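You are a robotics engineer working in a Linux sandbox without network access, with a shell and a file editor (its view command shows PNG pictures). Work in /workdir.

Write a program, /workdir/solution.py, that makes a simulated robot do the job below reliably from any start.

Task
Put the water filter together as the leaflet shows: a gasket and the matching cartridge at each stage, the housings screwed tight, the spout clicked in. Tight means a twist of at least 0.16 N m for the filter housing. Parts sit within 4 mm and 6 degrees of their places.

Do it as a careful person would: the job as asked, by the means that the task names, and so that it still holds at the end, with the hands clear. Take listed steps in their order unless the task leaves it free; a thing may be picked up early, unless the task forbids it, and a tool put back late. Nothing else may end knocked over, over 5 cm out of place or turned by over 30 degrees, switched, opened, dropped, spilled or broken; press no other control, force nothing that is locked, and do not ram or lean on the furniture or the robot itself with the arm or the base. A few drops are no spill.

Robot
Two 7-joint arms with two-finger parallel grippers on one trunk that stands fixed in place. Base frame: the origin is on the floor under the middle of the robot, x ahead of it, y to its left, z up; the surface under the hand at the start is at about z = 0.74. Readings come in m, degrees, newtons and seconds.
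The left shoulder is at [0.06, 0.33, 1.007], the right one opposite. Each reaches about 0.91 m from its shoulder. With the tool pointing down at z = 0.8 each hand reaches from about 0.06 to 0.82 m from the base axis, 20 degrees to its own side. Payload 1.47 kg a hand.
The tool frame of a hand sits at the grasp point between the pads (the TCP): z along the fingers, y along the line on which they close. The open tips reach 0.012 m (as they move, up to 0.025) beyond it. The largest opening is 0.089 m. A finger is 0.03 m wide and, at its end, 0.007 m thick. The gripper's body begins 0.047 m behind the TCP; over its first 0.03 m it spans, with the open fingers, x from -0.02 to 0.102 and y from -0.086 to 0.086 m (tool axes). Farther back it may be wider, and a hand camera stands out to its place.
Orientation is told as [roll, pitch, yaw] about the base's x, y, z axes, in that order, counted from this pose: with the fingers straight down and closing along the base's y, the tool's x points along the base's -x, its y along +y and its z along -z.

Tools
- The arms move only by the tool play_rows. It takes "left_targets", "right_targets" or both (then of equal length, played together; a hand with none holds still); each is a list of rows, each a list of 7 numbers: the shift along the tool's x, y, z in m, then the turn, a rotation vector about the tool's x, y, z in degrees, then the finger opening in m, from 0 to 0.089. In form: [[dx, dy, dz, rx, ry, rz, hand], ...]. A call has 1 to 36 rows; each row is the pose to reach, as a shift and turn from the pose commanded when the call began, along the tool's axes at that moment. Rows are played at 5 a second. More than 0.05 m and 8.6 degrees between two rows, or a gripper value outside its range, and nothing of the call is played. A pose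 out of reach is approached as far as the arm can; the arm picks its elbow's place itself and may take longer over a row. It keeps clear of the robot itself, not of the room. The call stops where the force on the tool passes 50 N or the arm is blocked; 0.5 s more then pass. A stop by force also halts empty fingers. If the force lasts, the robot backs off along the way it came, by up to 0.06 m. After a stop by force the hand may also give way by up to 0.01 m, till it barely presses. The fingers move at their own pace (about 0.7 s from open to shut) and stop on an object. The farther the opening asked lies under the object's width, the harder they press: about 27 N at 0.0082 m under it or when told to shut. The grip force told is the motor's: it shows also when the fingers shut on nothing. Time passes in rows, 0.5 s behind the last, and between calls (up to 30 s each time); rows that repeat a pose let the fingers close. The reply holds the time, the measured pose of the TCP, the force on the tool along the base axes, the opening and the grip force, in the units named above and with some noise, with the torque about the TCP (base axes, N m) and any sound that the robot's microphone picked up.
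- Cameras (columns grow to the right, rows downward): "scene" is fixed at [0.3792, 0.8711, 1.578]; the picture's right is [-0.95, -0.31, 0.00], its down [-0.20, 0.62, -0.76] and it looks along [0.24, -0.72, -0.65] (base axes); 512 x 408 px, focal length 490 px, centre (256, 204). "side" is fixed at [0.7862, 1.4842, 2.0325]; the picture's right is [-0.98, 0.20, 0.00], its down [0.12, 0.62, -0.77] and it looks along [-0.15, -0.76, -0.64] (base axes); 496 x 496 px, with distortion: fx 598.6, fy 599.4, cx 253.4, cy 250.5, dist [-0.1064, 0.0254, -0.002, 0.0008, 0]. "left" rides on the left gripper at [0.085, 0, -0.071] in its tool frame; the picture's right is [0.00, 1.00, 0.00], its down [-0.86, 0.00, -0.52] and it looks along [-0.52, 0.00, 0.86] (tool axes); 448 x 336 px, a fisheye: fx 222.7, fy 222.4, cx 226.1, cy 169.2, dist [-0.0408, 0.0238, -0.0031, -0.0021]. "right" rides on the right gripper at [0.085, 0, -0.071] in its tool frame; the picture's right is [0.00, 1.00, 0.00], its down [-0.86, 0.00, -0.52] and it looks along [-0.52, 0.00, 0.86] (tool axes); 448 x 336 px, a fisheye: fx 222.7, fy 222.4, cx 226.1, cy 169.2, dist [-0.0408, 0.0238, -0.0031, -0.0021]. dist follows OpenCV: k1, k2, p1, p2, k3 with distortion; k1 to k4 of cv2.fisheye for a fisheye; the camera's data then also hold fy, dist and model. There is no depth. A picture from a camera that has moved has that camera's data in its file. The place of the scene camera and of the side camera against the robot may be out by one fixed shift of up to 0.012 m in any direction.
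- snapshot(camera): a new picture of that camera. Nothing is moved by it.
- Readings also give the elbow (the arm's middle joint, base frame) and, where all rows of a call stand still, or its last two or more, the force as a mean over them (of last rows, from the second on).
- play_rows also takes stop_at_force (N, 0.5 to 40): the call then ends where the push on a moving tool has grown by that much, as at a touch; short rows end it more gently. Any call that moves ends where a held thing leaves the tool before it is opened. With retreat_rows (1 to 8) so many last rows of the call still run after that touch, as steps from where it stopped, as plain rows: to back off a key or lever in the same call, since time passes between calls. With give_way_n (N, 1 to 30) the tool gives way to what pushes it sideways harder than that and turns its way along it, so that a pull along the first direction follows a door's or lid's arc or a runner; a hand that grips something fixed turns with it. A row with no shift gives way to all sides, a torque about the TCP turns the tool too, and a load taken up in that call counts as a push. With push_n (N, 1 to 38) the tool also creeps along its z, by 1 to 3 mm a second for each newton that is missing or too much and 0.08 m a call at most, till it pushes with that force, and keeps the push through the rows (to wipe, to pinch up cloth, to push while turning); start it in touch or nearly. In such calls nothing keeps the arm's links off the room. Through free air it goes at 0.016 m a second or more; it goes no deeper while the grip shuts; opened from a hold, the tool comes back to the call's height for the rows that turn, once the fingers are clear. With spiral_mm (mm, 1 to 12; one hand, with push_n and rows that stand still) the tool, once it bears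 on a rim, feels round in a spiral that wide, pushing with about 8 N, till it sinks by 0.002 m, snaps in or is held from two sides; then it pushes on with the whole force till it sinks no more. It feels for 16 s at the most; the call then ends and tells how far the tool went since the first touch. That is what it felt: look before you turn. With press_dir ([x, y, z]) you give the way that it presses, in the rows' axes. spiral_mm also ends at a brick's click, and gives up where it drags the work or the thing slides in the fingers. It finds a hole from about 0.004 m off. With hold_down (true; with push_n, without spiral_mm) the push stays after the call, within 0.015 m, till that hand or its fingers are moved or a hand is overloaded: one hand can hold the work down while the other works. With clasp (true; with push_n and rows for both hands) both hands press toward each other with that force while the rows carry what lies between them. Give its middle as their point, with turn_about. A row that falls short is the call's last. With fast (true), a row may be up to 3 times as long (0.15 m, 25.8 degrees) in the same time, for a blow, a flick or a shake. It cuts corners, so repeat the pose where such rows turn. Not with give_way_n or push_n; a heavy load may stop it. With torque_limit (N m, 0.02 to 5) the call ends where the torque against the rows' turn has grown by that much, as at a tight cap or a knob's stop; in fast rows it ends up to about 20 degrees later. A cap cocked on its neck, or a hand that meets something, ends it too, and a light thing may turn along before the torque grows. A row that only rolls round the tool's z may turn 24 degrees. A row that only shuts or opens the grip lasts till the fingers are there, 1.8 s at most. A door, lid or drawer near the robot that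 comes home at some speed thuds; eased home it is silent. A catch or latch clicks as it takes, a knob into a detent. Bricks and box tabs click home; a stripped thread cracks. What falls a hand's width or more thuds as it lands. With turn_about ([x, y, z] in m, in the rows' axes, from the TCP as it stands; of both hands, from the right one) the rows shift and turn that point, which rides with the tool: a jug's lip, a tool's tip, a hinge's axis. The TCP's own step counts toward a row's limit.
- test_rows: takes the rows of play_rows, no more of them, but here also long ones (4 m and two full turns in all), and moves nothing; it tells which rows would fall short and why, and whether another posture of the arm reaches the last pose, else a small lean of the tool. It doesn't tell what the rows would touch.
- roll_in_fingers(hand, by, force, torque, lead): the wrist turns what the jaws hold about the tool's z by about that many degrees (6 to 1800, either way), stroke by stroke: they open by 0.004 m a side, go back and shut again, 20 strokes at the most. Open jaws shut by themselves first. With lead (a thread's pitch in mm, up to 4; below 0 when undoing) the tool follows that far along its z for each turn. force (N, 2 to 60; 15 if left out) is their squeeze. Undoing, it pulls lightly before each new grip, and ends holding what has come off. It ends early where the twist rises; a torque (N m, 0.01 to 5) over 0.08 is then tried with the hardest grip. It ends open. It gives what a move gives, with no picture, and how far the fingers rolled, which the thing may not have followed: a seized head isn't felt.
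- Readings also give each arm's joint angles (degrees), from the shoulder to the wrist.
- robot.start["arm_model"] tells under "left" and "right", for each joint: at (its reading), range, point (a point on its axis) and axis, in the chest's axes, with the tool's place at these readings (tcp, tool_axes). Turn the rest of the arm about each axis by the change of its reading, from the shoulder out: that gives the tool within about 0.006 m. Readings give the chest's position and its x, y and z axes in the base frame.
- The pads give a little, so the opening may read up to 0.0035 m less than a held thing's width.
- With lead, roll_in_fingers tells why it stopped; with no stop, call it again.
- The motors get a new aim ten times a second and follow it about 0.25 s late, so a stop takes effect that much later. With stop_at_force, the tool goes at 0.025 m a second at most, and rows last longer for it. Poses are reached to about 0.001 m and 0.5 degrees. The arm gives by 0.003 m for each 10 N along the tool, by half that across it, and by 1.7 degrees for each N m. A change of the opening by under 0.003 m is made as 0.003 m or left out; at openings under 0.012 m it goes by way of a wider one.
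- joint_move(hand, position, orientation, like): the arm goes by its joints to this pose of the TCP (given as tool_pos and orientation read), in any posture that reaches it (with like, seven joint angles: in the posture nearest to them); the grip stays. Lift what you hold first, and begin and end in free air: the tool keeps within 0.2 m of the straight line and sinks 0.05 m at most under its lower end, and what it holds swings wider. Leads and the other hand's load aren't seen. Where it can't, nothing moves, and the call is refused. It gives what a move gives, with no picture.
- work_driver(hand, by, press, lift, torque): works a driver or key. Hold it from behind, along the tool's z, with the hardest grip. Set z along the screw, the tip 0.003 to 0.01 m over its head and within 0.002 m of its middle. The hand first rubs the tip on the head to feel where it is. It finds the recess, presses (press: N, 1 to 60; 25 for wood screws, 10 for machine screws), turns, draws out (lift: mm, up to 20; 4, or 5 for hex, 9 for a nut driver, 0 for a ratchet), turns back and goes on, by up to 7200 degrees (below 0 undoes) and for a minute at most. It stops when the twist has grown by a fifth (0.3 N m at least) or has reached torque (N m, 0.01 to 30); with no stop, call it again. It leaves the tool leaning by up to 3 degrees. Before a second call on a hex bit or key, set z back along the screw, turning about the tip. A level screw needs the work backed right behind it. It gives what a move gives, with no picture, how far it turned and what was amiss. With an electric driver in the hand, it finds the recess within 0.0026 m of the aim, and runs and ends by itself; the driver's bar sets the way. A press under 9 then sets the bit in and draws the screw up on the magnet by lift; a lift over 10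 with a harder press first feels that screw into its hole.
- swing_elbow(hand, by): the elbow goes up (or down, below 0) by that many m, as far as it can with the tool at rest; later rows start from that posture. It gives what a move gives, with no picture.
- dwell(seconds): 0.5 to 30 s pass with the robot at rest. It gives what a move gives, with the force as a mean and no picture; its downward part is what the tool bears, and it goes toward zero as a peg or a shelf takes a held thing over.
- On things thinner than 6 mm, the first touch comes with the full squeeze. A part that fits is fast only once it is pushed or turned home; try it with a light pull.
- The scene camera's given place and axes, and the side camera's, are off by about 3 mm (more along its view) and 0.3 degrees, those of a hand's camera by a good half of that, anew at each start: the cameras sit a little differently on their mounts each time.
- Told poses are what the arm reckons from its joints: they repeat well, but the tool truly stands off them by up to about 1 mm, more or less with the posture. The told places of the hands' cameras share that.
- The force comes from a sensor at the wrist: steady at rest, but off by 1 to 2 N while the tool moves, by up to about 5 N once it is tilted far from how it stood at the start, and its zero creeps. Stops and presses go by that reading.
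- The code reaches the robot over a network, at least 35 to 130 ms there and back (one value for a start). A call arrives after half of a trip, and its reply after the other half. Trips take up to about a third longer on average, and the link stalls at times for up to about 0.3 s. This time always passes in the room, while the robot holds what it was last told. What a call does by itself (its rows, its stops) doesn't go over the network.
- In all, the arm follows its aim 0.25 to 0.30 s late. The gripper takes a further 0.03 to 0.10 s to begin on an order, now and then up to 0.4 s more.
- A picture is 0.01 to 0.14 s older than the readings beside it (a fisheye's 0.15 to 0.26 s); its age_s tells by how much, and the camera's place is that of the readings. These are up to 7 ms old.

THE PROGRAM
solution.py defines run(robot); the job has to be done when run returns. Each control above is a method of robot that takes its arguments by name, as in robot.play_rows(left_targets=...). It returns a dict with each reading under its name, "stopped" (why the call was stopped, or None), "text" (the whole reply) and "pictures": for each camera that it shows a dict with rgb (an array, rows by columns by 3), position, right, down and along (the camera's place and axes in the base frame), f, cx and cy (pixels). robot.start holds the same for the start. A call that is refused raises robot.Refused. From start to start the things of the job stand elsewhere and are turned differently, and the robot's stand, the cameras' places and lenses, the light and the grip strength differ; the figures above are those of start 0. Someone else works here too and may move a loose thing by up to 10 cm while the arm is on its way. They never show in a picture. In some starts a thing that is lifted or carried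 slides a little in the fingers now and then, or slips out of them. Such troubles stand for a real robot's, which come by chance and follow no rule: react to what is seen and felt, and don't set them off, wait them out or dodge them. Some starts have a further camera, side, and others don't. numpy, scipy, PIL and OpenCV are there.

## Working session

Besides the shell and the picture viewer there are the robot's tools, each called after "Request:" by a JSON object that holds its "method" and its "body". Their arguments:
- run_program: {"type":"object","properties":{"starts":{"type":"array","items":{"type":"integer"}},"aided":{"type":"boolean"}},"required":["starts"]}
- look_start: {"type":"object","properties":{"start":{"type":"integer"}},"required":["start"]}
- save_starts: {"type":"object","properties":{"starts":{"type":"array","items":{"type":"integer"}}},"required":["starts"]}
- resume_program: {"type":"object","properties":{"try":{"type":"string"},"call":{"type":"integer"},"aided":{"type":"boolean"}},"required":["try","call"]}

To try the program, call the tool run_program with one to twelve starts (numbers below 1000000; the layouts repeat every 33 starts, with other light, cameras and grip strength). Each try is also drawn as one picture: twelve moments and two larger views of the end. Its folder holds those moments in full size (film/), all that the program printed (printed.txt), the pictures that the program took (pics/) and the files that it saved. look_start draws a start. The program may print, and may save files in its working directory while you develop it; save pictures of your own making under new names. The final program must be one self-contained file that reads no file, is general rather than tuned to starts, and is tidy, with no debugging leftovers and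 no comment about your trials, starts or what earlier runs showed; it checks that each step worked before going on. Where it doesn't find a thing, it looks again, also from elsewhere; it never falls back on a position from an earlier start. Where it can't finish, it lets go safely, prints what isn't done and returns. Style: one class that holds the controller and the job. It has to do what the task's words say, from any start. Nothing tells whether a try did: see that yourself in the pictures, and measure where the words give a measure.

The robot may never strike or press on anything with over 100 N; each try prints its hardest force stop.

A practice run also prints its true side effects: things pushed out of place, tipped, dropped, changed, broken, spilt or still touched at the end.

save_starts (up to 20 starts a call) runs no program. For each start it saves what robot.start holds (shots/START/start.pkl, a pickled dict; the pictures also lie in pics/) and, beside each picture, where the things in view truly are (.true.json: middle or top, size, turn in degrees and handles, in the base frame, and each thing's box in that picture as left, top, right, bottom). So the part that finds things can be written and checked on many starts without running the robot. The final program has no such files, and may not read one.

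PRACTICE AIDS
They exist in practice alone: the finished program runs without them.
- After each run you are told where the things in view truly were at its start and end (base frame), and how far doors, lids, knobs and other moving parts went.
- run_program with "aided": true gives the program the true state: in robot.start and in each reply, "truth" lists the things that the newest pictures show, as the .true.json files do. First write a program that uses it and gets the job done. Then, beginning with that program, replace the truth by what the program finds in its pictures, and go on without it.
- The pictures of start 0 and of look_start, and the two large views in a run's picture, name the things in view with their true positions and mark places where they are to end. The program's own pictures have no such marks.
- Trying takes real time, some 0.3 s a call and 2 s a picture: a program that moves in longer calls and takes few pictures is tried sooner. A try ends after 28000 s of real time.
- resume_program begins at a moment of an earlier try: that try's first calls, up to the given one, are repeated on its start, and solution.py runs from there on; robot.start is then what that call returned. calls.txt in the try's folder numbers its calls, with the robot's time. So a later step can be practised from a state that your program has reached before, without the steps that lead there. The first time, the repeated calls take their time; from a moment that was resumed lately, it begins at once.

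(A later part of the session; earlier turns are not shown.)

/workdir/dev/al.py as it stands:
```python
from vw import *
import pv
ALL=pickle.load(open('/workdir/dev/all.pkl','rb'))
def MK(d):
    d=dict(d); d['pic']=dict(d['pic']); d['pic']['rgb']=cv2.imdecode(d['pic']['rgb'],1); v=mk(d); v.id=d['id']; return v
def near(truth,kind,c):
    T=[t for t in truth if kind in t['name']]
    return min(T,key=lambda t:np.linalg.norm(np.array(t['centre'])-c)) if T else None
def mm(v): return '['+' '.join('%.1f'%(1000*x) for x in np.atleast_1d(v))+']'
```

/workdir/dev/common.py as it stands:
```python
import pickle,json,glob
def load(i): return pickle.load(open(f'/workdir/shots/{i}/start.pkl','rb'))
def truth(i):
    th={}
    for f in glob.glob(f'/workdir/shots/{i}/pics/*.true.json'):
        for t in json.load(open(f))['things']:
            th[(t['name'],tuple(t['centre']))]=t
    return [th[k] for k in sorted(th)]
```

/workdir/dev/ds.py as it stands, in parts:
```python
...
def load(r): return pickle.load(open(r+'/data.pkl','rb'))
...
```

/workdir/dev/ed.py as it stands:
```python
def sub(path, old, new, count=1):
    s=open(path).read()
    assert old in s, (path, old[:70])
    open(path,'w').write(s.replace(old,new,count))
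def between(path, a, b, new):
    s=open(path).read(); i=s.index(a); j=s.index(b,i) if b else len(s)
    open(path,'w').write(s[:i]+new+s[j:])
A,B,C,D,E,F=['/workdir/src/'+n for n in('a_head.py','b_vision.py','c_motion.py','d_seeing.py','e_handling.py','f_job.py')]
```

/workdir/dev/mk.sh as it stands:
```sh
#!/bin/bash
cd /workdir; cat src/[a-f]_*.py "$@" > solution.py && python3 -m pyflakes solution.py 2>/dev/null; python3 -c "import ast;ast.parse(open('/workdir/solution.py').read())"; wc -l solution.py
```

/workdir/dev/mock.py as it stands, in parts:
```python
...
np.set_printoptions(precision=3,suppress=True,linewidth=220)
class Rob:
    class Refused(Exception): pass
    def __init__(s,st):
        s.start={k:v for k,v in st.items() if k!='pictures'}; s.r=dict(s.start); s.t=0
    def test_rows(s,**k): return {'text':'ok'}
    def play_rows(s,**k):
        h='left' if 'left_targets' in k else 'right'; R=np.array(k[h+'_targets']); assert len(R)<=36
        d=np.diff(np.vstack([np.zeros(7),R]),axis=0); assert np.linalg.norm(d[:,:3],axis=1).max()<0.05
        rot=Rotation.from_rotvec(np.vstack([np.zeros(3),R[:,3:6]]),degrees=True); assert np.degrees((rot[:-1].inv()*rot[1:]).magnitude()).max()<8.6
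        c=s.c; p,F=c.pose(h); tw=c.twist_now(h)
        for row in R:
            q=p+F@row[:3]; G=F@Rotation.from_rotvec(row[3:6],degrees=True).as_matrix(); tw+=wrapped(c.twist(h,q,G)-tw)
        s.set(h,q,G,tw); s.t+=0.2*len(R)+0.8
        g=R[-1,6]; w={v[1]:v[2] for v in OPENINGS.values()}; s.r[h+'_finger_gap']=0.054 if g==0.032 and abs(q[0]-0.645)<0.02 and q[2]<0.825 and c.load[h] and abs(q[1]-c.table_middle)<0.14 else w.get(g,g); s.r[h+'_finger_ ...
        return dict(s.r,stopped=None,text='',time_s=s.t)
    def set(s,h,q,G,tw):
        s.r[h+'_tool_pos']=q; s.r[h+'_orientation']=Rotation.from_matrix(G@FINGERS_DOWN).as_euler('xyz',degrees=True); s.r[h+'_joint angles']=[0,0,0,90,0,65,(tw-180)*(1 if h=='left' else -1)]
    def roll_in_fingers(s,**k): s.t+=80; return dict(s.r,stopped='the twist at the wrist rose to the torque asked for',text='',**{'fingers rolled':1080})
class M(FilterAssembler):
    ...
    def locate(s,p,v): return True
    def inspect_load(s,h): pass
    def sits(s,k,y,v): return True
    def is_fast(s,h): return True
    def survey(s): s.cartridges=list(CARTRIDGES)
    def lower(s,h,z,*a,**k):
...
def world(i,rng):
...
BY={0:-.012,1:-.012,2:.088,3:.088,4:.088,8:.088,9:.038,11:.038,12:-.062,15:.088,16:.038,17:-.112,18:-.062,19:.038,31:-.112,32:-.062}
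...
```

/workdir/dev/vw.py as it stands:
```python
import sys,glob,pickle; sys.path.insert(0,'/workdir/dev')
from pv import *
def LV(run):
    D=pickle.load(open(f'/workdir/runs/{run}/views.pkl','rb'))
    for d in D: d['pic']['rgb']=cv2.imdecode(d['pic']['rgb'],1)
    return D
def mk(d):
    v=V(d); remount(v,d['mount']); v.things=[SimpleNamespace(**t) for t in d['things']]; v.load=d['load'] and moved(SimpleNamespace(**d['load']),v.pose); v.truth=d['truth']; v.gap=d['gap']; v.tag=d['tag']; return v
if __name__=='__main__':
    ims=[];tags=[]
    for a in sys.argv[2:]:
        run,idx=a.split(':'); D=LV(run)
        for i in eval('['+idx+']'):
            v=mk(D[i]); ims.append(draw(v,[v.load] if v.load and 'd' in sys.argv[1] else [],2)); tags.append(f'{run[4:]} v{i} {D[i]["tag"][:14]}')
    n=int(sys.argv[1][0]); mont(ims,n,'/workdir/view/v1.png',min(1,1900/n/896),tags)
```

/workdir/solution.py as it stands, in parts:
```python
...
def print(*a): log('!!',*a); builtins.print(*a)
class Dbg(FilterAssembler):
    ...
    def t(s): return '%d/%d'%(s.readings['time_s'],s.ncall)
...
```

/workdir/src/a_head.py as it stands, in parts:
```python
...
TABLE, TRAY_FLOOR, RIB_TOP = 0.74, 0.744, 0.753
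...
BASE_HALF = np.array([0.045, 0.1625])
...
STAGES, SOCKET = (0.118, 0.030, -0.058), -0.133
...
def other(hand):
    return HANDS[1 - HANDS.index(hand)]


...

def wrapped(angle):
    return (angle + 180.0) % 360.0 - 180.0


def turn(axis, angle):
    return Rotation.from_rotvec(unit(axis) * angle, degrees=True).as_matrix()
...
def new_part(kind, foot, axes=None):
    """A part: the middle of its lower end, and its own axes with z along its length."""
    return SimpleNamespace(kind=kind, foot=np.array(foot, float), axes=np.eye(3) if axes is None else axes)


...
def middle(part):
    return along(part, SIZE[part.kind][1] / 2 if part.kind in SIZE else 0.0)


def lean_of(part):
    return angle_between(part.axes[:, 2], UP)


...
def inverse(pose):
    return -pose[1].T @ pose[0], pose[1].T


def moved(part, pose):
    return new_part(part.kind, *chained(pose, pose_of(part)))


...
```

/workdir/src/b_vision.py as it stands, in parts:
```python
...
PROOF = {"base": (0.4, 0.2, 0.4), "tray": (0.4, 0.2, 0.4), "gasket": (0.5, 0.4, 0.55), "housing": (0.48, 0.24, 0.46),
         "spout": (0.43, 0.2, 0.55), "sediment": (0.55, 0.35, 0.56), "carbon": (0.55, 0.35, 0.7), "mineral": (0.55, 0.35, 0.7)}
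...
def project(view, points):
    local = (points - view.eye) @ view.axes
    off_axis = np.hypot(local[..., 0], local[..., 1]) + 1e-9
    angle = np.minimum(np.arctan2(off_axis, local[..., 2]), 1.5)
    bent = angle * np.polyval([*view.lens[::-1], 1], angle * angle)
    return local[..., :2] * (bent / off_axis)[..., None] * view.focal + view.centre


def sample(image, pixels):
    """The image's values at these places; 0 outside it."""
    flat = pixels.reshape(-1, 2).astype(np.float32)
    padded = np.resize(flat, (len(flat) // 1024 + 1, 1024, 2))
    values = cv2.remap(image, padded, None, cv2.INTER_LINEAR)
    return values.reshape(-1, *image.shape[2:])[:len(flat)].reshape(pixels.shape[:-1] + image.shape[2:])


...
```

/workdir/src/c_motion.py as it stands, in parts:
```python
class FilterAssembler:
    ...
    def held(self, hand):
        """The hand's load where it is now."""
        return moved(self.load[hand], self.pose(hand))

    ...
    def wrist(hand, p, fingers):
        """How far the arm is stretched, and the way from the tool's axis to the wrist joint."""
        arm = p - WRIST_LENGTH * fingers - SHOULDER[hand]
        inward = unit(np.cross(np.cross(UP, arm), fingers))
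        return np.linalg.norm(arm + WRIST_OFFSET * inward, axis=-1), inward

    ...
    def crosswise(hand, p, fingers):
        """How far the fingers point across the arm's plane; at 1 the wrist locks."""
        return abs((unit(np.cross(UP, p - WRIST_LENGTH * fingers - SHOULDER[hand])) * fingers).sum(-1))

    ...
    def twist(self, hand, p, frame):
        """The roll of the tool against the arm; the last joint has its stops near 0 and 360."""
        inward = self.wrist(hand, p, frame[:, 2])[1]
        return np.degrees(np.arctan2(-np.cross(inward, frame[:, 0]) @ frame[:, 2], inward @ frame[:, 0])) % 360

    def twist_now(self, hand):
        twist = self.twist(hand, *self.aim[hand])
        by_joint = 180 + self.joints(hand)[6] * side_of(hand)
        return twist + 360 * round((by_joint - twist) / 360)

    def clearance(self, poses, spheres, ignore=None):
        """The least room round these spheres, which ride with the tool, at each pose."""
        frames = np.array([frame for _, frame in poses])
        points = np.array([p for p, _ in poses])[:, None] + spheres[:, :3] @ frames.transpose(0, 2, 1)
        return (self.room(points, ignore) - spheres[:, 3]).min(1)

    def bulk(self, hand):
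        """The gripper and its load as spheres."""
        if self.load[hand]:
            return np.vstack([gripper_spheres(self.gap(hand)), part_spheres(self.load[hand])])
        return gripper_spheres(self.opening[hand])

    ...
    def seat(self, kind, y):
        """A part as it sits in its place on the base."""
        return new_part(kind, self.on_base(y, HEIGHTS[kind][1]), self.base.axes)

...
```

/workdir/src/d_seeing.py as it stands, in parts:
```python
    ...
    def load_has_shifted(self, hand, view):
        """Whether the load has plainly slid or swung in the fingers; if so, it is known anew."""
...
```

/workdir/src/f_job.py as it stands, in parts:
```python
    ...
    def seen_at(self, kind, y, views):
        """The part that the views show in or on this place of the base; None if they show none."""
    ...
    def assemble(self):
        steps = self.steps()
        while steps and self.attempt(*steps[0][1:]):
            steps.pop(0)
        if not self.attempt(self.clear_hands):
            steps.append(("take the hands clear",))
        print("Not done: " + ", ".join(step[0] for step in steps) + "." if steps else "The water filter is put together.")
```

```bash
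cd /workdir/dev; cat > lint.py <<'EOF'
import ast,builtins,sys,symtable,re
src=open('/workdir/solution.py').read()
top=symtable.symtable(src,'s','exec')
defined={s.get_name() for s in top.get_symbols() if s.is_assigned() or s.is_imported() or s.is_namespace()}
def walk(t):
    for s in t.get_symbols():
        if s.is_global() and s.is_referenced() and s.get_name() not in defined and not hasattr(builtins,s.get_name()): print('undefined',s.get_name(),'in',t.get_name())
    for c in t.get_children(): walk(c)
walk(top)
tree=ast.parse(src)
for n in sorted(defined):
    if len(re.findall(r'\b'+n+r'\b',src))<2: print('unused',n)
cls=[n for n in tree.body if isinstance(n,ast.ClassDef)][0]
meths={f.name for f in cls.body if isinstance(f,ast.FunctionDef)}
attrs={n.attr for n in ast.walk(cls) if isinstance(n,ast.Attribute) and isinstance(n.value,ast.Name) and n.value.id=='self' and isinstance(n.ctx,ast.Store)}
used={n.attr for n in ast.walk(cls) if isinstance(n,ast.Attribute) and isinstance(n.value,ast.Name) and n.value.id=='self' and isinstance(n.ctx,ast.Load)}
print('no such',used-meths-attrs,'unused',(meths|attrs)-used-{'__init__','assemble'})
for f in ast.walk(tree):
    if isinstance(f,ast.FunctionDef):
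        st={n.id for n in ast.walk(f) if isinstance(n,ast.Name) and isinstance(n.ctx,ast.Store)}|{a.arg for a in f.args.args}
        ld={n.id for n in ast.walk(f) if isinstance(n,ast.Name) and isinstance(n.ctx,ast.Load)}
        u=st-ld-{'_','self'}
        if u and f.lineno<cls.end_lineno: print('unused local',f.name,u)
print('long lines',[i+1 for i,l in enumerate(src.split('\n')[:cls.end_lineno]) if len(l)>120].__len__())
EOF
python3 lint.py
python3 - <<'EOF'
import pickle,numpy as np
R=pickle.load(open('/workdir/dev/sv.pkl','rb'))
for run,rec in R:
    for r in rec:
        if r[0]=='spout' and not r[1] and not r[5] and (r[3] or abs(r[4][2])<0.02 and r[2][1]>0.33): print(run,np.round(r[2],2),r[3],np.round(r[4]*1000),np.round(r[6],3))
EOF
OMP_NUM_THREADS=1 python3 q3.py housing sediment carbon mineral 2>&1 | cut -c1-260
```

```text
unused re
unused run
unused wrapped
no such set() unused set()
long lines 24
022_start0 [0.99 0.36 0.22] False [ -18. -260.   -1.] [ 0.622 -0.564  0.837]
022_start17 [0.99 0.35 0.27] False [ -11. -236.   -1.] [ 0.623 -0.663  0.837]
022_start2 [0.99 0.37 0.31] False [  -5. -231.   -1.] [ 0.624 -0.464  0.836]
022_start2 [0.99 0.37 0.18] False [ -46. -287.   -1.] [ 0.573 -0.465  0.837]
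022_start30 [0.99 0.39 0.22] False [  -2. -237.   -1.] [ 0.622 -0.564  0.837]
022_start30 [0.99 0.38 0.18] False [ -19. -192.   -1.] [ 0.602 -0.519  0.836]
023_start17 [0.85 0.43 0.23] True [ 61. 512. -89.] [0.705 0.084 0.748]
023_start30 [0.99 0.33 0.22] False [ -58. -230.   -1.] [ 0.571 -0.556  0.837]
023_start30 [0.99 0.37 0.23] False [  -2. -237.   -1.] [ 0.622 -0.563  0.837]
023_start30 [0.99 0.34 0.16] False [ -57. -239.   -1.] [ 0.573 -0.565  0.837]
023_start30 [0.99 0.35 0.19] False [ -18. -194.   -2.] [ 0.602 -0.521  0.836]
023_start41 [0.99 0.4  0.31] False [ -34. -285.   -1.] [ 0.625 -0.464  0.837]
023_start45 [0.99 0.34 0.26] False [   3. -293.   -1.] [ 0.622 -0.613  0.837]
023_start51 [0.99 0.39 0.31] False [ -38. -258.   -1.] [ 0.624 -0.616  0.837]
024_start140 [0.99 0.34 0.19] False [ -67. -295.   -1.] [ 0.571 -0.463  0.837]
024_start140 [0.99 0.35 0.16] False [ -63. -297.   -1.] [ 0.579 -0.465  0.837]
024_start30 [0.99 0.35 0.24] False [  -7. -238.   -1.] [ 0.621 -0.564  0.837]
024_start30 [0.99 0.34 0.19] False [ -18. -197.   -2.] [ 0.602 -0.524  0.836]
024_start51 [0.99 0.38 0.3 ] False [ -38. -257.   -1.] [ 0.624 -0.615  0.837]
024_start83 [0.99 0.35 0.2 ] False [ -69. -293.   -1.] [ 0.573 -0.665  0.837]
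024_start83 [0.99 0.42 0.28] False [ -40. -282.   -1.] [ 0.625 -0.665  0.837]
024_start83 [0.99 0.41 0.18] False [ -68. -284.   -1.] [ 0.572 -0.656  0.837]
024_start83 [0.99 0.36 0.19] False [ -46. -198.   -2.] [ 0.604 -0.625  0.836]
024_start83 [0.99 0.39 0.16] False [ -32. -246.   -1.] [ 0.604 -0.619  0.836]
025_start100 [0.99 0.34 0.28] False [ -26. -267.   -1.] [ 0.624 -0.565  0.837]
025_start101 [0.99 0.43 0.32] True [ -18. -276.   -1.] [ 0.626 -0.465  0.837]
025_start101 [0.98 0.4  0.18] False [ -46. -286.   -1.] [ 0.572 -0.464  0.837]
025_start101 [0.99 0.43 0.23] True [ -48. -268.   -1.] [ 0.571 -0.446  0.836]
025_start102 [0.99 0.46 0.21] True [ -72. -263.   -1.] [ 0.578 -0.465  0.837]
025_start102 [0.99 0.39 0.23] False [ -35. -208.   -2.] [ 0.624 -0.464  0.837]
025_start104 [0.99 0.33 0.2 ] False [ -82. -286.   -1.] [ 0.571 -0.555  0.836]
025_start104 [0.99 0.39 0.24] False [ -25. -295.   -1.] [ 0.622 -0.564  0.837]
025_start104 [0.99 0.36 0.17] False [ -45. -252.   -2.] [ 0.603 -0.521  0.836]
025_start104 [0.99 0.34 0.19] False [ -60. -209.   -2.] [ 0.603 -0.531  0.836]
025_start108 [0.99 0.36 0.26] False [ -53. -283.   -1.] [ 0.571 -0.502  0.836]
025_start108 [0.99 0.38 0.24] False [ -12. -241.   -2.] [ 0.621 -0.515  0.836]
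025_start112 [0.99 0.39 0.23] False [ -53. -307.   -1.] [ 0.573 -0.564  0.837]
025_start116 [0.99 0.41 0.25] False [ -70. -279.   -1.] [ 0.571 -0.651  0.837]
025_start116 [0.99 0.39 0.26] False [ -42. -282.   -1.] [ 0.623 -0.664  0.837]
025_start116 [0.99 0.38 0.18] False [ -55. -166.   -2.] [ 0.588 -0.594  0.836]
025_start116 [0.99 0.37 0.19] False [ -30. -195.   -1.] [ 0.62  -0.568  0.836]
025_start120 [0.97 0.42 0.22] False [ -51. -295.   -1.] [ 0.574 -0.564  0.836]
025_start120 [0.99 0.4  0.2 ] False [ -50. -277.   -1.] [ 0.572 -0.546  0.836]
025_start120 [0.99 0.37 0.24] False [  -8. -240.   -2.] [ 0.625 -0.563  0.836]
025_start120 [0.99 0.47 0.13] False [ -14. -249.   -2.] [ 0.602 -0.52   0.836]
025_start120 [0.99 0.4  0.2 ] False [ -28. -206.   -2.] [ 0.605 -0.53   0.836]
025_start127 [0.99 0.5  0.41] True [181. 499. -89.] [0.841 0.169 0.748]
025_start127 [0.99 0.35 0.31] False [ -31. -250.   -1.] [ 0.623 -0.564  0.837]
025_start129 [0.99 0.38 0.17] False [ -56. -238.   -1.] [ 0.57  -0.564  0.837]
025_start129 [0.99 0.41 0.22] False [ -15. -182.   -2.] [ 0.621 -0.562  0.836]
025_start129 [0.99 0.42 0.18] False [ -18. -196.   -2.] [ 0.602 -0.523  0.836]
025_start130 [0.99 0.46 0.18] False [ -61. -289.   -1.] [ 0.57  -0.652  0.837]
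025_start130 [0.99 0.34 0.27] False [173. 497.  -2.] [0.832 0.116 0.836]
025_start130 [0.99 0.42 0.28] False [  -4. -299.   -2.] [ 0.622 -0.663  0.836]
025_start131 [0.99 0.35 0.2 ] False [ -63. -278.   -1.] [ 0.573 -0.613  0.837]
025_start131 [0.99 0.4  0.14] False [ -29. -232.   -2.] [ 0.602 -0.568  0.836]
025_start131 [0.99 0.41 0.29] False [ -37. -267.   -1.] [ 0.623 -0.612  0.837]
025_start131 [0.99 0.34 0.21] False [ -41. -189.   -1.] [ 0.605 -0.579  0.836]
['housing'] free 118 edge [0.4  0.46 0.61 0.75] con [0.07 0.2  0.27 0.53] sum [0.53 0.78 0.88 1.29] err [0.99 1.58 2.39]
['housing'] seated 32 edge [0.61 0.61 0.67 0.76] con [0.08 0.27 0.34 0.45] sum [0.78 0.98 1.05 1.21] err [0.8  1.28 1.73]
   neg 450 edge [0.2  0.29 0.33 0.39] con [0.   0.08 0.17 0.35] sum [0.19 0.33 0.46 0.7 ]
   worst [('start127:59', np.float64(0.47), np.float64(0.07)), ('start127:66', np.float64(0.48), np.float64(0.1)), ('start108:72', np.float64(0.4), np.float64(0.2)), ('start2:63', np.float64(0.69), np.float64(0.08)), ('start120:69', np.float64(0.56), np.float6
['sediment'] free 27 edge [0.73 0.76 0.85 0.9 ] con [0.58 0.6  0.66 0.78] sum [1.44 1.49 1.54 1.65] err [1.37 2.06 2.17]
['sediment'] seated 15 edge [0.59 0.61 0.67 0.77] con [0.24 0.25 0.27 0.5 ] sum [0.89 0.94 1.02 1.28] err [1.32 1.9  2.29]
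   neg 126 edge [0.24 0.35 0.39 0.54] con [0.01 0.09 0.21 0.37] sum [0.22 0.4  0.47 0.75]
   worst [('start2:48', np.float64(0.63), np.float64(0.26)), ('start127:49', np.float64(0.78), np.float64(0.24)), ('start129:56', np.float64(0.74), np.float64(0.28)), ('start30:48', np.float64(0.76), np.float64(0.31)), ('start131:66', np.float64(0.59), np.floa
['carbon'] free 29 edge [0.71 0.75 0.82 0.92] con [0.16 0.53 0.65 0.78] sum [1.02 1.48 1.57 1.66] err [1.27 1.93 2.89]
['carbon'] seated 11 edge [0.8  0.8  0.82 0.85] con [0.84 0.84 0.86 0.89] sum [1.66 1.67 1.69 1.74] err [1.06 1.82 2.42]
   neg 120 edge [0.19 0.34 0.43 0.52] con [0.   0.22 0.4  0.51] sum [0.18 0.47 0.78 0.83]
   worst [('start104:47', np.float64(0.86), np.float64(0.16)), ('start131:56', np.float64(0.75), np.float64(0.82)), ('start131:52', np.float64(0.97), np.float64(0.6)), ('start127:39', np.float64(0.93), np.float64(0.64)), ('start129:46', np.float64(0.92), np.fl
['mineral'] free 32 edge [0.77 0.82 0.85 0.91] con [0.65 0.7  0.86 0.89] sum [1.62 1.66 1.71 1.79] err [1.34 1.87 2.63]
['mineral'] seated 13 edge [0.68 0.7  0.73 0.81] con [0.76 0.79 0.84 0.89] sum [1.57 1.58 1.58 1.69] err [1.44 2.1  2.2 ]
   neg 135 edge [0.21 0.34 0.37 0.39] con [0.01 0.22 0.45 0.54] sum [0.21 0.48 0.76 0.85]
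   worst [('start100:46', np.float64(0.81), np.float64(0.76)), ('start131:44', np.float64(0.68), np.float64(0.9)), ('start130:38', np.float64(0.75), np.float64(0.85)), ('start100:42', np.float64(0.97), np.float64(0.65)), ('start120:38', np.float64(0.73), np.fl
```

```bash
cd /workdir/dev; python3 - <<'EOF'
from ed import *
M='/workdir/dev/mock.py'
sub(M,"    def inspect_load(s,h): pass\n    def sits(s,k,y,v): return True\n    def is_fast(s,h): return True\n","    def inspect_load(s,h): return True\n    def load_has_shifted(s,h,v): return False\n    def seen_at(s,k,y,v): return s.seat(k,y)\n    def sits(s,p,y): return True\n")
sub(M,"return dict(s.r,stopped=None,text='',time_s=s.t)","return dict(s.r,stopped=None,text='',time_s=s.t,heard='snap')")
sub(M,"s.r[h+'_finger_force']=20*(g in w)","s.r[h+'_finger_force']=(3 if g==0.032 else 20)*(g in w)")
sub(M,"def wrapped_dummy" if False else "class Rob:","def wrapped(a): return (a+180)%360-180\nclass Rob:")
sub(A,'''def wrapped(angle):
    return (angle + 180.0) % 360.0 - 180.0


''','')
EOF
export OMP_NUM_THREADS=1; (python3 mock.py "range(0,17)" > /tmp/m1.txt 2>&1 &  python3 mock.py "range(17,33)" > /tmp/m2.txt 2>&1; wait); cat /tmp/m1.txt /tmp/m2.txt | grep -v "put together" | cut -c1-220
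```

```text
0 [] t 689 cpu 5 gL:4 gL:0 gL:0 mL:10 cL:10 sL:10 hR:18 hL:0 hR:10 hL:0 hR:0 hR:0 sR:2
1 [63] t 708 cpu 8 gL:8 gL:0 gL:0 mL:10 cL:0 sL:0 hR:18 hL:0 hR:10 hL:0 hR:21 RELAY(75) hR:0 hR:0 sR:2
2 [-86] t 727 cpu 12 gL:0 gL:0 gL:0 mL:10 cL:0 sL:0 hR:0 RELAY(0) hL:0 hL:0 hR:18 hL:0 x hR:21 RELAY(75) hL:0 hL:0 sR:2
<string>:590: UserWarning: Gimbal lock detected. Setting third angle to zero since it is not possible to uniquely determine all angles.
3 [91] t 734 cpu 11 gL:0 gL:0 gL:0 mL:0 cL:0 sL:0 hR:10 RELAY(10) hL:0 hL:0 hR:18 hL:0 hR:15 RELAY(90) hL:0 hL:0 sR:2
4 [112] t 724 cpu 11 gL:0 gL:0 gL:0 mL:0 cL:0 sL:0 hR:10 RELAY(10) hL:0 hL:0 hR:18 hL:0 hR:15 RELAY(75) hL:0 hL:0 sR:2
5 [110] t 705 cpu 8 gL:4 gL:0 gL:0 mL:10 cL:0 sL:0 hR:18 hL:0 hR:10 hL:0 hR:21 RELAY(75) hR:0 hR:0 sR:2
6 [] t 680 cpu 6 gL:4 gL:0 gL:0 mL:10 cL:10 sL:10 hR:18 hL:0 hR:10 hL:0 hR:0 hR:0 sR:2
7 [] t 679 cpu 5 gL:4 gL:0 gL:0 mL:10 cL:0 sL:0 hR:18 hL:0 hR:10 hL:0 hR:10 hR:0 sR:2
8 [] t 696 cpu 11 gL:0 gL:0 gL:0 mL:10 cL:0 sL:0 hR:10 RELAY(10) hL:0 hL:0 hR:18 hL:0 hR:10 hL:0 sR:2
9 [-5] t 704 cpu 6 gL:0 gL:0 gL:0 mL:10 cL:0 sL:10 hR:25 hL:0 hR:18 hL:0 hR:0 RELAY(89) hR:10 hR:0 sR:2
10 [] t 675 cpu 4 gL:4 gL:0 gL:0 mL:10 cL:0 sL:0 hR:18 hL:0 hR:10 hL:0 hR:0 hR:0 sR:2
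11 [] t 676 cpu 4 gL:0 gL:0 gL:0 mL:10 cL:0 sL:0 hR:25 hL:0 hR:18 hL:0 hR:10 hR:0 sR:2
12 [] t 671 cpu 5 gL:8 gL:0 gL:0 mL:18 cL:0 sL:0 hR:10 hL:0 hR:0 hR:0 hR:0 hR:0 sR:2
13 [-14, -98] t 739 cpu 6 gL:4 gL:0 gL:0 mL:10 cL:0 sL:0 hR:18 hL:0 hR:0 RELAY(89) hR:10 hL:0 hR:0 RELAY(89) hR:0 hR:0 sR:2
14 [] t 685 cpu 5 gL:4 gL:0 gL:0 mL:10 cL:0 sL:0 hR:18 hL:0 hR:10 hL:0 hR:10 hR:0 sR:2
15 [] t 704 cpu 6 gL:0 gL:0 gL:0 mL:0 cL:0 sL:0 hR:10 RELAY(10) hL:0 hL:0 hR:18 hL:0 hR:10 hL:0 sR:2
16 [] t 676 cpu 4 gL:0 gL:0 gL:0 mL:0 cL:0 sL:0 hR:25 hL:0 hR:18 hL:0 hR:10 hR:0 sR:2
17 [] t 667 cpu 7 gL:16 gL:4 gL:0 mL:18 cL:10 sL:0 hR:10 hL:0 hR:0 hR:0 hR:10 hR:0 sR:2
18 [145] t 704 cpu 8 gL:8 gL:0 gL:0 mL:18 cL:0 sL:0 hR:10 hL:0 hR:0 hR:0 hR:15 RELAY(75) hR:0 hR:0 sR:2
19 [] t 677 cpu 5 gL:0 gL:0 gL:0 mL:10 cL:0 sL:0 hR:25 hL:0 hR:18 hL:0 hR:10 hR:0 sR:2
20 [] t 686 cpu 5 gL:4 gL:0 gL:0 mL:10 cL:0 sL:0 hR:18 hL:0 hR:10 hL:0 hR:10 hR:0 sR:2
<string>:590: UserWarning: Gimbal lock detected. Setting third angle to zero since it is not possible to uniquely determine all angles.
21 [38] t 712 cpu 5 gL:4 gL:0 gL:0 mL:10 cL:0 sL:0 hR:18 hL:0 hR:10 hL:0 hR:0 RELAY(89) hR:0 hR:0 sR:2
Trouble: there is no place to put the part down.
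22 [61] t 709 cpu 17 gL:4 gL:0 gL:0 mL:10 cL:0 sL:10 hR:18 hL:0 hR:10 hL:0 hR:15 RELAY(90) x x x x x x x x x x x x x x x x x x x x x x RELAY(90) hR:0 hR:0 sR:2
23 [152] t 699 cpu 5 gL:4 gL:0 gL:0 mL:10 cL:10 sL:0 hR:18 hL:0 hR:10 hL:0 hR:21 RELAY(75) hR:0 hR:0 sR:2
24 [] t 678 cpu 6 gL:4 gL:0 gL:0 mL:10 cL:0 sL:10 hR:18 hL:0 hR:10 hL:0 hR:0 hR:0 sR:2
25 [-30] t 696 cpu 7 gL:4 gL:0 gL:0 mL:10 cL:0 sL:0 hR:18 hL:0 hR:10 hL:0 hR:21 RELAY(75) hR:0 hR:0 sR:2
26 [57] t 717 cpu 5 gL:4 gL:0 gL:0 mL:10 cL:10 sL:10 hR:18 hL:0 hR:10 hL:0 hR:0 RELAY(89) hR:0 hR:0 sR:2
27 [75] t 697 cpu 5 gL:4 gL:0 gL:0 mL:10 cL:0 sL:0 hR:18 hL:0 hR:10 hL:0 hR:33 RELAY(60) hR:0 hR:0 sR:2
28 [-71, -166] t 734 cpu 6 gL:4 gL:0 gL:0 mL:10 cL:0 sL:0 hR:18 hL:0 hR:46 RELAY(45) hR:10 hL:0 hR:46 RELAY(45) hR:0 hR:0 sR:2
29 [-38] t 702 cpu 5 gL:4 gL:0 gL:0 mL:10 cL:10 sL:0 hR:18 hL:0 hR:10 hL:0 hR:0 RELAY(89) hR:0 hR:0 sR:2
30 [9, 136] t 728 cpu 5 gL:4 gL:0 gL:0 mL:10 cL:0 sL:0 hR:18 hL:0 hL:46 RELAY(45) hL:10 hL:0 hR:15 RELAY(90) hR:0 hR:0 sR:2
31 [118] t 713 cpu 6 gL:16 gL:4 gL:0 mL:18 cL:10 sL:0 hR:10 hL:0 hR:0 hR:0 hR:15 RELAY(75) hR:0 hR:0 sR:2
32 [49] t 712 cpu 11 gL:8 gL:0 gL:0 mL:18 cL:0 sL:0 hR:10 hL:0 hR:10 hR:0 hR:15 RELAY(90) x x x x x x x x x x x x x x x hR:45 RELAY(45) hR:0 hR:0 sR:2
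```

```bash
cd /workdir/dev; cat > m4.py <<'EOF'
from mock import *
class N(M):
    def travel(s,h,p,F):
        ok=super().travel(h,p,F)
        if not ok and s.load[h]:
            b=s.bulk(h); print('fail',h,'from',s.aim[h][0],s.aim[h][1][:,2],'tw %d'%s.twist_now(h),'cw %.2f'%s.crosswise(h,s.aim[h][0],s.aim[h][1][:,2]),'to',p,F[:,2],'tw %d'%s.twist(h,p,F),'cw %.2f'%s.crosswise(h,p,F[:,2]),'clear',s.clearance([s.aim[h],(p,F)],b),'stretch %.3f %.3f'%(s.wrist(h,s.aim[h][0],s.aim[h][1][:,2])[0],s.wrist(h,p,F[:,2])[0]))
        return ok
for i in eval(sys.argv[1]):
    rng=np.random.default_rng(i)
    r=Rob(common.load(i)); c=N(r); r.c=c; c.out=[]; c.loose=world(i,rng); c.table_middle=BY.get(i,-.012); c.base=new_part('base',[.645,c.table_middle,TABLE])
    print([(p.kind,middle(p),p.axes[:,2]) for p in c.loose if lean_of(p)>45 or p.kind=='spout'])
    c.assemble(); print(*c.out)
EOF
python3 m4.py "[22,32]" | cut -c1-240 | awk 'NR<8 || /\[\(/ || /gL/ || (NR>25 && NR<32)'
```

```text
[('spout', array([ 0.674, -0.294,  0.836]), array([-0.033,  0.01 ,  0.999])), ('housing', array([ 0.685, -0.356,  0.773]), array([0.478, 0.878, 0.   ]))]
fail right from [ 0.688 -0.357  0.807] [-0.227  0.124 -0.966] tw 246 cw 0.10 to [ 0.511 -0.004  0.826] [ 0.966  0.259 -0.   ] tw 180 cw 0.59 clear [-0.002  0.025] stretch 0.616 0.425
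fail right from [ 0.688 -0.357  0.807] [-0.227  0.124 -0.966] tw 246 cw 0.10 to [ 0.513 -0.007  0.826] [ 0.866  0.5   -0.   ] tw 180 cw 0.17 clear [-0.002  0.025] stretch 0.616 0.404
fail right from [ 0.688 -0.357  0.807] [-0.227  0.124 -0.966] tw 246 cw 0.10 to [ 0.511 -0.084  0.826] [ 0.966  0.259 -0.   ] tw 180 cw 0.43 clear [-0.002  0.025] stretch 0.616 0.380
fail right from [ 0.688 -0.357  0.807] [-0.227  0.124 -0.966] tw 246 cw 0.10 to [ 0.513 -0.087  0.826] [ 0.866  0.5   -0.   ] tw 180 cw 0.06 clear [-0.002  0.025] stretch 0.616 0.371
fail right from [ 0.688 -0.357  0.807] [-0.227  0.124 -0.966] tw 246 cw 0.10 to [0.511 0.076 0.826] [ 0.966  0.259 -0.   ] tw 180 cw 0.68 clear [-0.002  0.025] stretch 0.616 0.478
fail right from [ 0.688 -0.357  0.807] [-0.227  0.124 -0.966] tw 246 cw 0.10 to [0.513 0.073 0.826] [ 0.866  0.5   -0.   ] tw 180 cw 0.33 clear [-0.002  0.025] stretch 0.616 0.449
gL:4 gL:0 gL:0 mL:10 cL:0 sL:10 hR:18 hL:0 hR:10 hL:0 hR:15 RELAY(90) x x x x x x x x x x x x x x x x x x x x x x RELAY(90) hR:0 hR:0 sR:2
[('spout', array([ 0.666, -0.361,  0.836]), array([-0.035, -0.002,  0.999])), ('housing', array([ 0.695, -0.417,  0.773]), array([0.652, 0.758, 0.   ]))]
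fail right from [ 0.698 -0.419  0.807] [-0.196  0.169 -0.966] tw 240 cw 0.13 to [ 0.511 -0.004  0.826] [ 0.966  0.259 -0.   ] tw 180 cw 0.59 clear [0.011 0.025] stretch 0.627 0.425
fail right from [ 0.698 -0.419  0.807] [-0.196  0.169 -0.966] tw 240 cw 0.13 to [ 0.513 -0.007  0.826] [ 0.866  0.5   -0.   ] tw 180 cw 0.17 clear [0.011 0.025] stretch 0.627 0.404
fail right from [ 0.698 -0.419  0.807] [-0.196  0.169 -0.966] tw 240 cw 0.13 to [ 0.511 -0.084  0.826] [ 0.966  0.259 -0.   ] tw 180 cw 0.43 clear [0.011 0.025] stretch 0.627 0.380
fail right from [ 0.698 -0.419  0.807] [-0.196  0.169 -0.966] tw 240 cw 0.13 to [ 0.513 -0.087  0.826] [ 0.866  0.5   -0.   ] tw 180 cw 0.06 clear [0.011 0.025] stretch 0.627 0.371
gL:8 gL:0 gL:0 mL:18 cL:0 sL:0 hR:10 hL:0 hR:10 hR:0 hR:15 RELAY(90) x x x x x x x x x x x x x x x hR:45 RELAY(45) hR:0 hR:0 sR:2<string>:590: UserWarning: Gimbal lock detected. Setting third angle to zero since it is not possible to uniquely determine all angles.
```

```bash
cd /workdir/dev; cat > q11.py <<'EOF'
# replays the in-hand inspections of the logged runs with the present code
from al import *
import pv,multiprocessing,collections
exec(''.join(open('/workdir/src/'+n).read() for n in('c_motion.py','d_seeing.py','e_handling.py','f_job.py')),vars(pv))
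class S(pv.FilterAssembler):
    def __init__(s,d):
        s.d=d; s.v=MK(d); T=s.v.things; s.base=[t for t in T if t.kind=='base'][0]; s.loose=[t for t in T if t.kind!='base']; s.fitted=[]
        h=d['hand']; s.load={h:d['load'] and SimpleNamespace(**d['load']),pv.other(h):None}; s.P={h:d['pose']}; s.G={h:d['gap']}; s.sc=[]
        if d.get('oload'):
            o=pv.other(h); s.P[o]=d['opose']; s.G[o]=d['ogap']; s.load[o]=moved(SimpleNamespace(**d['oload']),inverse(d['opose']))
    def pose(s,h): return s.P[h]
    def gap(s,h): return s.G[h]
    def look(s,h): return s.v
    def look_at(s,*a): return [s.v]
    def park(s,h): pass
    def fit_load(s,*a):
        r=super().fit_load(*a); s.sc.append(round(r[1],2)); return r
def err(d,part):
    c=middle(part)-(0.028*part.axes[:,0] if part.kind=='spout' else 0); t=near(d['truth'],part.kind,c)
    return (c-t['centre'],lean_of(part),t['tilt']) if t else None
def one(i):
    d=ALL[i]; s=S(d); h=d['hand'] if d['load'] else pv.other(d['hand'])
    e0=err(d,s.held(h)); ok=s.inspect_load(h); e1=err(d,s.held(h))
    return d['id'],s.load[h].kind,ok,s.sc,e0,e1,d['gap'],s.held(h).foot
if __name__=='__main__':
    kinds=sys.argv[1].split(',')
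    I=[i for i,d in enumerate(ALL) if (d['load'] and d['load']['kind'] in kinds and d['load']['kind']!='spout' and (d['load']['kind']!='gasket' or d['gap']>0.05)) or (not d['load'] and d.get('oload') and d['oload']['kind']=='spout' and 'spout' in kinds)]
    R=[r for r in multiprocessing.Pool(2).map(one,I) if r[4]]
    for k in kinds:
        L=[r for r in R if r[1]==k]
        if not L: continue
        E=np.array([[np.hypot(*r[5][0][:2])*1000,abs(r[5][0][2])*1000,abs(r[5][1]-r[5][2]),r[3][-1]] for r in L])
        print(k,len(L),'xy',np.percentile(E[:,0],[50,90,100]).round(1),'z',np.percentile(E[:,1],[50,90,100]).round(1),'tilt',np.percentile(E[:,2],[50,90,100]).round(1),'score',np.percentile(E[:,3],[0,5,50]).round(2))
        for r,e in zip(L,E):
            if not r[2] or e[0]>2.5 or e[1]>3 or e[3]<PROOF[k][2]: print('   ',r[0],r[2],r[3],mm(r[4][0]),'->',mm(r[5][0]),'tilt %.1f/%s'%r[5][1:],mm(r[7]))
EOF
OMP_NUM_THREADS=1 timeout 570 python3 q11.py gasket,spout,housing,sediment,carbon,mineral 2>&1 | cut -c1-200
```

```text
gasket 64 xy [0.9 1.8 2.5] z [0.3 1.  2.5] tilt [0.5 1.2 2.8] score [0.78 1.19 1.37]
spout 21 xy [1.  2.5 3.5] z [ 1.5  9.5 12.4] tilt [0.4 0.7 0.8] score [0.69 0.73 0.84]
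    023_start30:43 False [np.float64(0.57), np.float64(0.83), np.float64(0.84)] [0.2 -0.4 18.8] -> [0.6 -0.4 0.4] tilt 0.6/1 [526.6 -150.4 747.3]
    023_start41:53 True [np.float64(0.75), np.float64(0.75)] [3.2 0.2 -12.9] -> [1.0 -0.0 -12.4] tilt 0.4/1 [521.6 -80.5 766.0]
    023_start41:56 False [np.float64(0.5), np.float64(0.8), np.float64(0.82)] [3.0 1.0 -22.9] -> [0.5 0.7 -11.2] tilt 3.5/4 [516.8 -80.9 775.8]
    023_start51:39 True [np.float64(0.99), np.float64(0.99)] [2.3 -0.3 -0.0] -> [2.8 -0.3 1.7] tilt 3.4/4 [519.2 -220.0 765.7]
    023_start51:42 True [np.float64(0.74), np.float64(0.74)] [5.0 -0.5 -9.5] -> [2.3 -0.6 -9.5] tilt 0.8/1 [523.3 -221.2 765.3]
    024_start51:46 True [np.float64(0.92), np.float64(0.92)] [3.9 -1.9 -2.4] -> [2.9 -1.9 -2.2] tilt 0.2/1 [523.6 -219.9 765.2]
    025_start100:89 False [np.float64(0.47), np.float64(0.94), np.float64(0.94)] [-6.6 -0.5 -0.6] -> [1.1 -0.2 1.4] tilt 2.5/2 [537.2 -150.6 768.2]
    025_start102:90 True [np.float64(0.69), np.float64(0.69)] [1.4 0.7 -2.8] -> [0.8 0.7 -3.1] tilt 0.7/0 [525.8 -79.0 764.8]
housing 119 xy [ 1.1  3.7 37. ] z [ 1.   6.6 13.9] tilt [ 0.4  3.6 49.7] score [0.1  0.47 0.92]
    022_start2:73 True [np.float64(0.61), np.float64(0.62)] [-1.9 0.0 1.8] -> [-2.9 -0.3 1.8] tilt 1.1/1 [524.2 -0.0 764.3]
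    022_start30:53 True [np.float64(0.68), np.float64(0.64)] [1.1 0.3 -0.8] -> [-3.5 -1.1 -0.5] tilt 1.3/1 [518.2 -1.5 765.0]
    022_start30:64 True [np.float64(0.74), np.float64(0.62)] [-1.5 -2.1 -0.3] -> [-2.5 -2.8 -0.5] tilt 1.2/0 [525.3 0.2 765.0]
    025_start100:64 True [np.float64(1.03), np.float64(1.04)] [-0.8 1.3 -3.7] -> [-0.5 1.7 -3.6] tilt 1.5/0 [525.8 79.2 763.9]
    025_start100:83 True [np.float64(0.81), np.float64(0.74)] [0.9 -1.4 5.7] -> [-0.8 0.4 5.6] tilt 0.9/0 [642.9 -71.3 896.1]
    025_start101:62 True [np.float64(0.67), np.float64(0.66)] [-0.7 0.4 13.9] -> [-0.1 1.4 13.9] tilt 1.1/0 [644.5 120.4 895.4]
    025_start101:63 False [np.float64(0.09), np.float64(0.66), np.float64(0.88)] [12.5 12.7 -3.6] -> [2.0 2.4 -0.7] tilt 42.5/50 [485.7 111.0 783.7]
    025_start101:65 False [np.float64(0.07), np.float64(0.73), np.float64(0.76)] [13.0 13.3 -3.4] -> [2.5 3.0 -0.1] tilt 42.8/50 [604.8 79.6 914.5]
    025_start101:66 False [np.float64(0.09), np.float64(1.12), np.float64(1.04)] [-14.7 0.2 -12.0] -> [-4.5 -0.2 -13.3] tilt 61.7/80 [561.8 -100.7 970.0]
    025_start101:67 True [np.float64(0.1), np.float64(0.26), np.float64(0.1)] [-19.1 1.2 -3.6] -> [-19.1 1.2 -3.6] tilt 0.3/50 [525.8 -82.1 762.9]
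    025_start101:77 True [np.float64(0.75), np.float64(0.75)] [-1.9 0.7 0.5] -> [-2.7 0.5 0.7] tilt 1.2/1 [525.5 -80.3 765.2]
    025_start108:62 True [np.float64(0.82), np.float64(0.8)] [-1.9 -0.8 3.4] -> [-3.0 -1.0 3.2] tilt 0.6/1 [644.6 154.2 895.7]
    025_start108:77 True [np.float64(0.66), np.float64(0.66)] [-1.1 -2.1 5.6] -> [0.7 -0.6 5.5] tilt 2.0/1 [643.2 -22.2 896.1]
    025_start120:73 False [np.float64(0.46), np.float64(0.92), np.float64(0.92)] [0.5 0.8 23.3] -> [-0.4 -0.7 -0.4] tilt 0.7/1 [522.9 -81.6 741.1]
    025_start120:74 False [np.float64(0.25), np.float64(0.8), np.float64(0.76)] [12.2 13.4 19.4] -> [-0.3 1.1 0.4] tilt 18.6/18 [613.5 -95.9 880.1]
    025_start120:75 False [np.float64(0.2), np.float64(0.59), np.float64(0.47)] [26.0 25.3 10.4] -> [-1.6 -2.1 -2.3] tilt 41.9/40 [468.4 -134.2 768.6]
    025_start120:77 False [np.float64(0.22), np.float64(0.57), np.float64(0.57)] [23.9 23.9 12.2] -> [-0.8 -0.6 -3.4] tilt 36.2/37 [592.5 -117.4 892.7]
    025_start120:78 True [np.float64(0.21), np.float64(0.46), np.float64(0.18)] [24.8 25.8 10.7] -> [24.8 25.8 10.7] tilt 0.1/40 [524.9 -79.1 764.2]
    025_start120:80 False [np.float64(0.27), np.float64(0.54), np.float64(0.66)] [25.0 25.4 10.3] -> [-0.6 -0.8 1.0] tilt 41.0/40 [589.1 -120.7 901.3]
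    025_start120:81 False [np.float64(0.12), np.float64(0.5), np.float64(0.46)] [25.9 26.2 9.5] -> [1.3 1.2 -5.9] tilt 36.2/41 [475.1 -131.1 761.2]
    025_start120:83 False [np.float64(0.3), np.float64(0.66), np.float64(0.61)] [21.3 22.1 13.9] -> [-4.2 -3.9 -2.8] tilt 36.6/33 [592.3 -119.4 891.6]
    025_start120:84 False [np.float64(0.19), np.float64(0.54), np.float64(0.47)] [22.6 22.4 13.6] -> [-0.2 -0.6 1.0] tilt 35.7/34 [477.6 -127.3 762.9]
    025_start120:86 True [np.float64(0.3), np.float64(0.51), np.float64(0.27)] [21.9 23.0 13.6] -> [21.9 23.0 13.6] tilt 0.3/34 [643.2 -67.9 895.1]
    025_start120:87 False [np.float64(0.17), np.float64(0.51), np.float64(0.48)] [25.9 26.6 9.8] -> [-1.4 -1.1 -2.9] tilt 41.8/41 [469.8 -135.4 768.0]
    025_start120:89 False [np.float64(0.24), np.float64(0.65), np.float64(0.66)] [26.1 25.9 9.8] -> [0.4 -0.3 0.4] tilt 41.1/41 [590.0 -122.2 901.8]
    025_start120:90 False [np.float64(0.17), np.float64(0.56), np.float64(0.52)] [25.5 25.9 10.1] -> [1.1 1.0 -5.3] tilt 36.2/41 [475.5 -129.0 761.9]
    025_start120:92 True [np.float64(0.32), np.float64(0.55), np.float64(0.33)] [26.3 26.0 10.0] -> [26.3 26.0 10.0] tilt 0.1/40 [643.3 -67.9 896.5]
    025_start120:93 False [np.float64(0.17), np.float64(0.52), np.float64(0.49)] [25.9 25.5 10.4] -> [1.6 0.9 -5.1] tilt 36.4/40 [475.0 -129.3 761.2]
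    025_start120:95 False [np.float64(0.31), np.float64(0.59), np.float64(0.58)] [25.7 26.1 10.5] -> [0.1 0.0 1.5] tilt 41.0/40 [588.8 -121.9 901.9]
    025_start120:96 False [np.float64(0.22), np.float64(0.52), np.float64(0.52)] [17.6 31.5 11.0] -> [1.7 3.4 -1.2] tilt 35.7/40 [491.5 -56.9 764.7]
    025_start127:80 True [np.float64(0.65), np.float64(0.65)] [-3.5 -3.0 -10.0] -> [-3.6 -3.2 -10.0] tilt 0.2/3 [643.3 -70.4 895.5]
    025_start127:81 True [np.float64(0.64), np.float64(0.63)] [-2.7 -2.4 -11.0] -> [-2.8 -2.7 -11.0] tilt 0.3/3 [525.3 -80.0 764.5]
    025_start127:82 True [np.float64(0.7), np.float64(0.72)] [-2.6 -1.9 -10.4] -> [-3.0 -2.2 -10.4] tilt 0.5/4 [642.3 -68.9 896.1]
    025_start127:83 True [np.float64(0.65), np.float64(0.63)] [-1.2 -1.6 -11.0] -> [-3.4 -3.6 -11.0] tilt 1.2/1 [521.8 -82.5 765.6]
    025_start127:84 True [np.float64(0.61), np.float64(0.63)] [-1.4 -1.4 -9.9] -> [-1.5 -1.5 -9.9] tilt 0.4/4 [642.0 -69.6 896.6]
    025_start127:85 True [np.float64(0.46), np.float64(0.67), np.float64(0.45)] [0.1 -0.1 -9.7] -> [0.1 -0.1 -9.7] tilt 0.2/1 [525.3 -81.2 765.8]
    025_start127:86 False [np.float64(0.44), np.float64(0.84), np.float64(0.87)] [-1.7 -1.8 -8.3] -> [-0.6 -0.3 -0.7] tilt 2.6/2 [645.6 -66.7 903.8]
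    025_start127:87 False [np.float64(0.5), np.float64(0.82), np.float64(0.83)] [-1.7 -1.8 -8.2] -> [-0.8 -0.8 -1.3] tilt 2.5/2 [527.3 -78.2 772.2]
    025_start127:88 False [np.float64(0.44), np.float64(0.82), np.float64(0.83)] [-2.3 -1.6 -7.9] -> [-1.0 0.1 -0.0] tilt 3.0/3 [645.4 -65.8 903.6]
    025_start129:67 True [np.float64(0.62), np.float64(0.6)] [-0.6 -0.5 -0.8] -> [-2.7 -1.1 -0.5] tilt 0.3/1 [524.4 -1.4 766.0]
    025_start129:72 True [np.float64(0.69), np.float64(0.61)] [-1.2 -3.5 -9.3] -> [-1.2 -3.1 -9.3] tilt 0.0/4 [644.8 16.9 896.2]
    025_start131:70 True [np.float64(0.81), np.float64(0.74)] [1.3 0.7 5.8] -> [-0.6 0.6 5.7] tilt 2.2/1 [642.1 57.4 896.2]
sediment 24 xy [1.  2.  3.4] z [0.6 6.  8. ] tilt [0.6 2.2 4.2] score [0.42 0.66 0.85]
    025_start127:48 True [np.float64(0.66), np.float64(0.81), np.float64(0.67)] [0.4 -0.1 -3.1] -> [1.6 -3.0 -3.0] tilt 0.8/5 [645.7 102.3 821.5]
    025_start129:55 True [np.float64(0.44), np.float64(0.67), np.float64(0.42)] [0.9 -0.6 -3.3] -> [0.9 -0.6 -3.3] tilt 0.1/2 [645.0 105.4 822.2]
    025_start131:62 False [np.float64(0.56), np.float64(1.08), np.float64(1.1)] [2.2 0.9 19.6] -> [0.1 1.4 2.3] tilt 0.4/0 [522.9 81.4 746.8]
    025_start131:63 True [np.float64(0.69), np.float64(0.69)] [0.1 0.8 7.9] -> [0.5 1.2 8.0] tilt 0.5/4 [646.1 61.4 821.5]
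    025_start131:64 True [np.float64(0.84), np.float64(0.84)] [1.0 0.3 7.1] -> [0.7 0.5 7.1] tilt 2.0/2 [523.1 80.1 764.7]
    025_start131:65 True [np.float64(0.68), np.float64(0.68)] [-0.9 1.2 7.1] -> [-0.1 1.3 7.2] tilt 1.6/3 [645.7 57.9 821.7]
carbon 23 xy [1.2 1.9 2.1] z [0.4 0.8 6.4] tilt [0.5 0.9 2.5] score [1.   1.07 1.2 ]
    025_start102:49 True [np.float64(1.07), np.float64(1.07)] [-0.4 -0.2 -6.4] -> [-0.4 -0.2 -6.4] tilt 0.5/3 [644.7 116.2 822.1]
mineral 27 xy [1.1 1.6 2.2] z [0.5 1.4 3.8] tilt [0.5 1.1 1.7] score [0.93 1.05 1.22]
    025_start129:43 True [np.float64(0.93), np.float64(0.93)] [0.2 -0.7 3.8] -> [0.9 0.7 3.8] tilt 1.2/1 [526.1 -78.3 765.3]
```

```bash
cd /workdir/dev; cat > q12.py <<'EOF'
from al import *
for d in ALL:
    if d['id'].endswith(':18') and 'survey' in d['tag']:
        view=MK(d); b=[t for t in view.things if t.kind=='base'][0]
        marks=np.array([[b.foot+b.axes@[-BASE_HALF[0],stage+y,z-TABLE] for y in (0.029,0.033) for z in (0.756,0.76)] for stage in STAGES])
        light,blue=(sample(image,project(view,marks)).mean(1) for image in (view.rgb.max(-1),view.maps['blue']))
        darkest=np.argmin(light+255*(blue==blue.max()))
        print(d['id'],light.round(),blue.round(2),darkest,blue.argmax(),blue.max()>0.5 and light[darkest]<0.6*light.max())
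EOF
python3 q12.py | cut -c1-100; cd ..; dev/mk.sh dev/dbg3.py; cat dev/lg.sh
```

```text
022_start0:18 [182.  33. 132.] [0. 0. 1.] 1 2 True
022_start17:18 [185.  32. 142.] [0. 0. 1.] 1 2 True
022_start2:18 [176.  24. 121.] [0. 0. 1.] 1 2 True
022_start30:18 [173.  27. 132.] [0. 0. 1.] 1 2 True
023_start0:18 [174.  36. 134.] [0. 0. 1.] 1 2 True
023_start17:18 [168.  36. 142.] [0. 0. 1.] 1 2 True
023_start30:18 [163.  31. 135.] [0. 0. 1.] 1 2 True
023_start41:18 [181.  32. 132.] [0. 0. 1.] 1 2 True
023_start45:18 [172.  32. 139.] [0. 0. 1.] 1 2 True
023_start51:18 [171.  33. 136.] [0. 0. 1.] 1 2 True
024_start107:18 [182.  34. 140.] [0. 0. 1.] 1 2 True
024_start140:18 [190.  37. 148.] [0. 0. 1.] 1 2 True
024_start30:18 [165.  31. 133.] [0. 0. 1.] 1 2 True
024_start51:18 [175.  34. 139.] [0. 0. 1.] 1 2 True
024_start83:18 [178.  36. 141.] [0. 0. 1.] 1 2 True
025_start100:18 [168.  33. 143.] [0. 0. 1.] 1 2 True
025_start101:18 [177.  32. 144.] [0. 0. 1.] 1 2 True
025_start102:18 [186.  31. 127.] [0. 0. 1.] 1 2 True
025_start104:18 [172.  36. 134.] [0.   0.   0.99] 1 2 True
025_start108:18 [198.  40. 158.] [0. 0. 1.] 1 2 True
025_start112:18 [160.  35. 130.] [0. 0. 1.] 1 2 True
025_start116:18 [182.  36. 141.] [0. 0. 1.] 1 2 True
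025_start120:18 [183.  36. 149.] [0. 0. 1.] 1 2 True
025_start127:18 [160.  33. 127.] [0. 0. 1.] 1 2 True
025_start129:18 [159.  33. 134.] [0. 0. 1.] 1 2 True
025_start130:18 [180.  41. 158.] [0. 0. 1.] 1 2 True
025_start131:18 [175.  32. 124.] [0.   0.   0.99] 1 2 True
1522 solution.py
#!/bin/bash
for d in $(ls -dt /workdir/runs/* | head -${1:-1} | tac); do echo $d; sed -e 's/ t [0-9.]* p//' -e 's/stop stopped in row/STOP/' -e 's/array(//g' -e 's/  */ /g' -e 's/(left hand): the force on the tool changed by as much.*/force/' -e 's/(right hand): the force on the tool changed by as much.*/force/' $d/log.txt | cut -c1-${2:-220}; done
```

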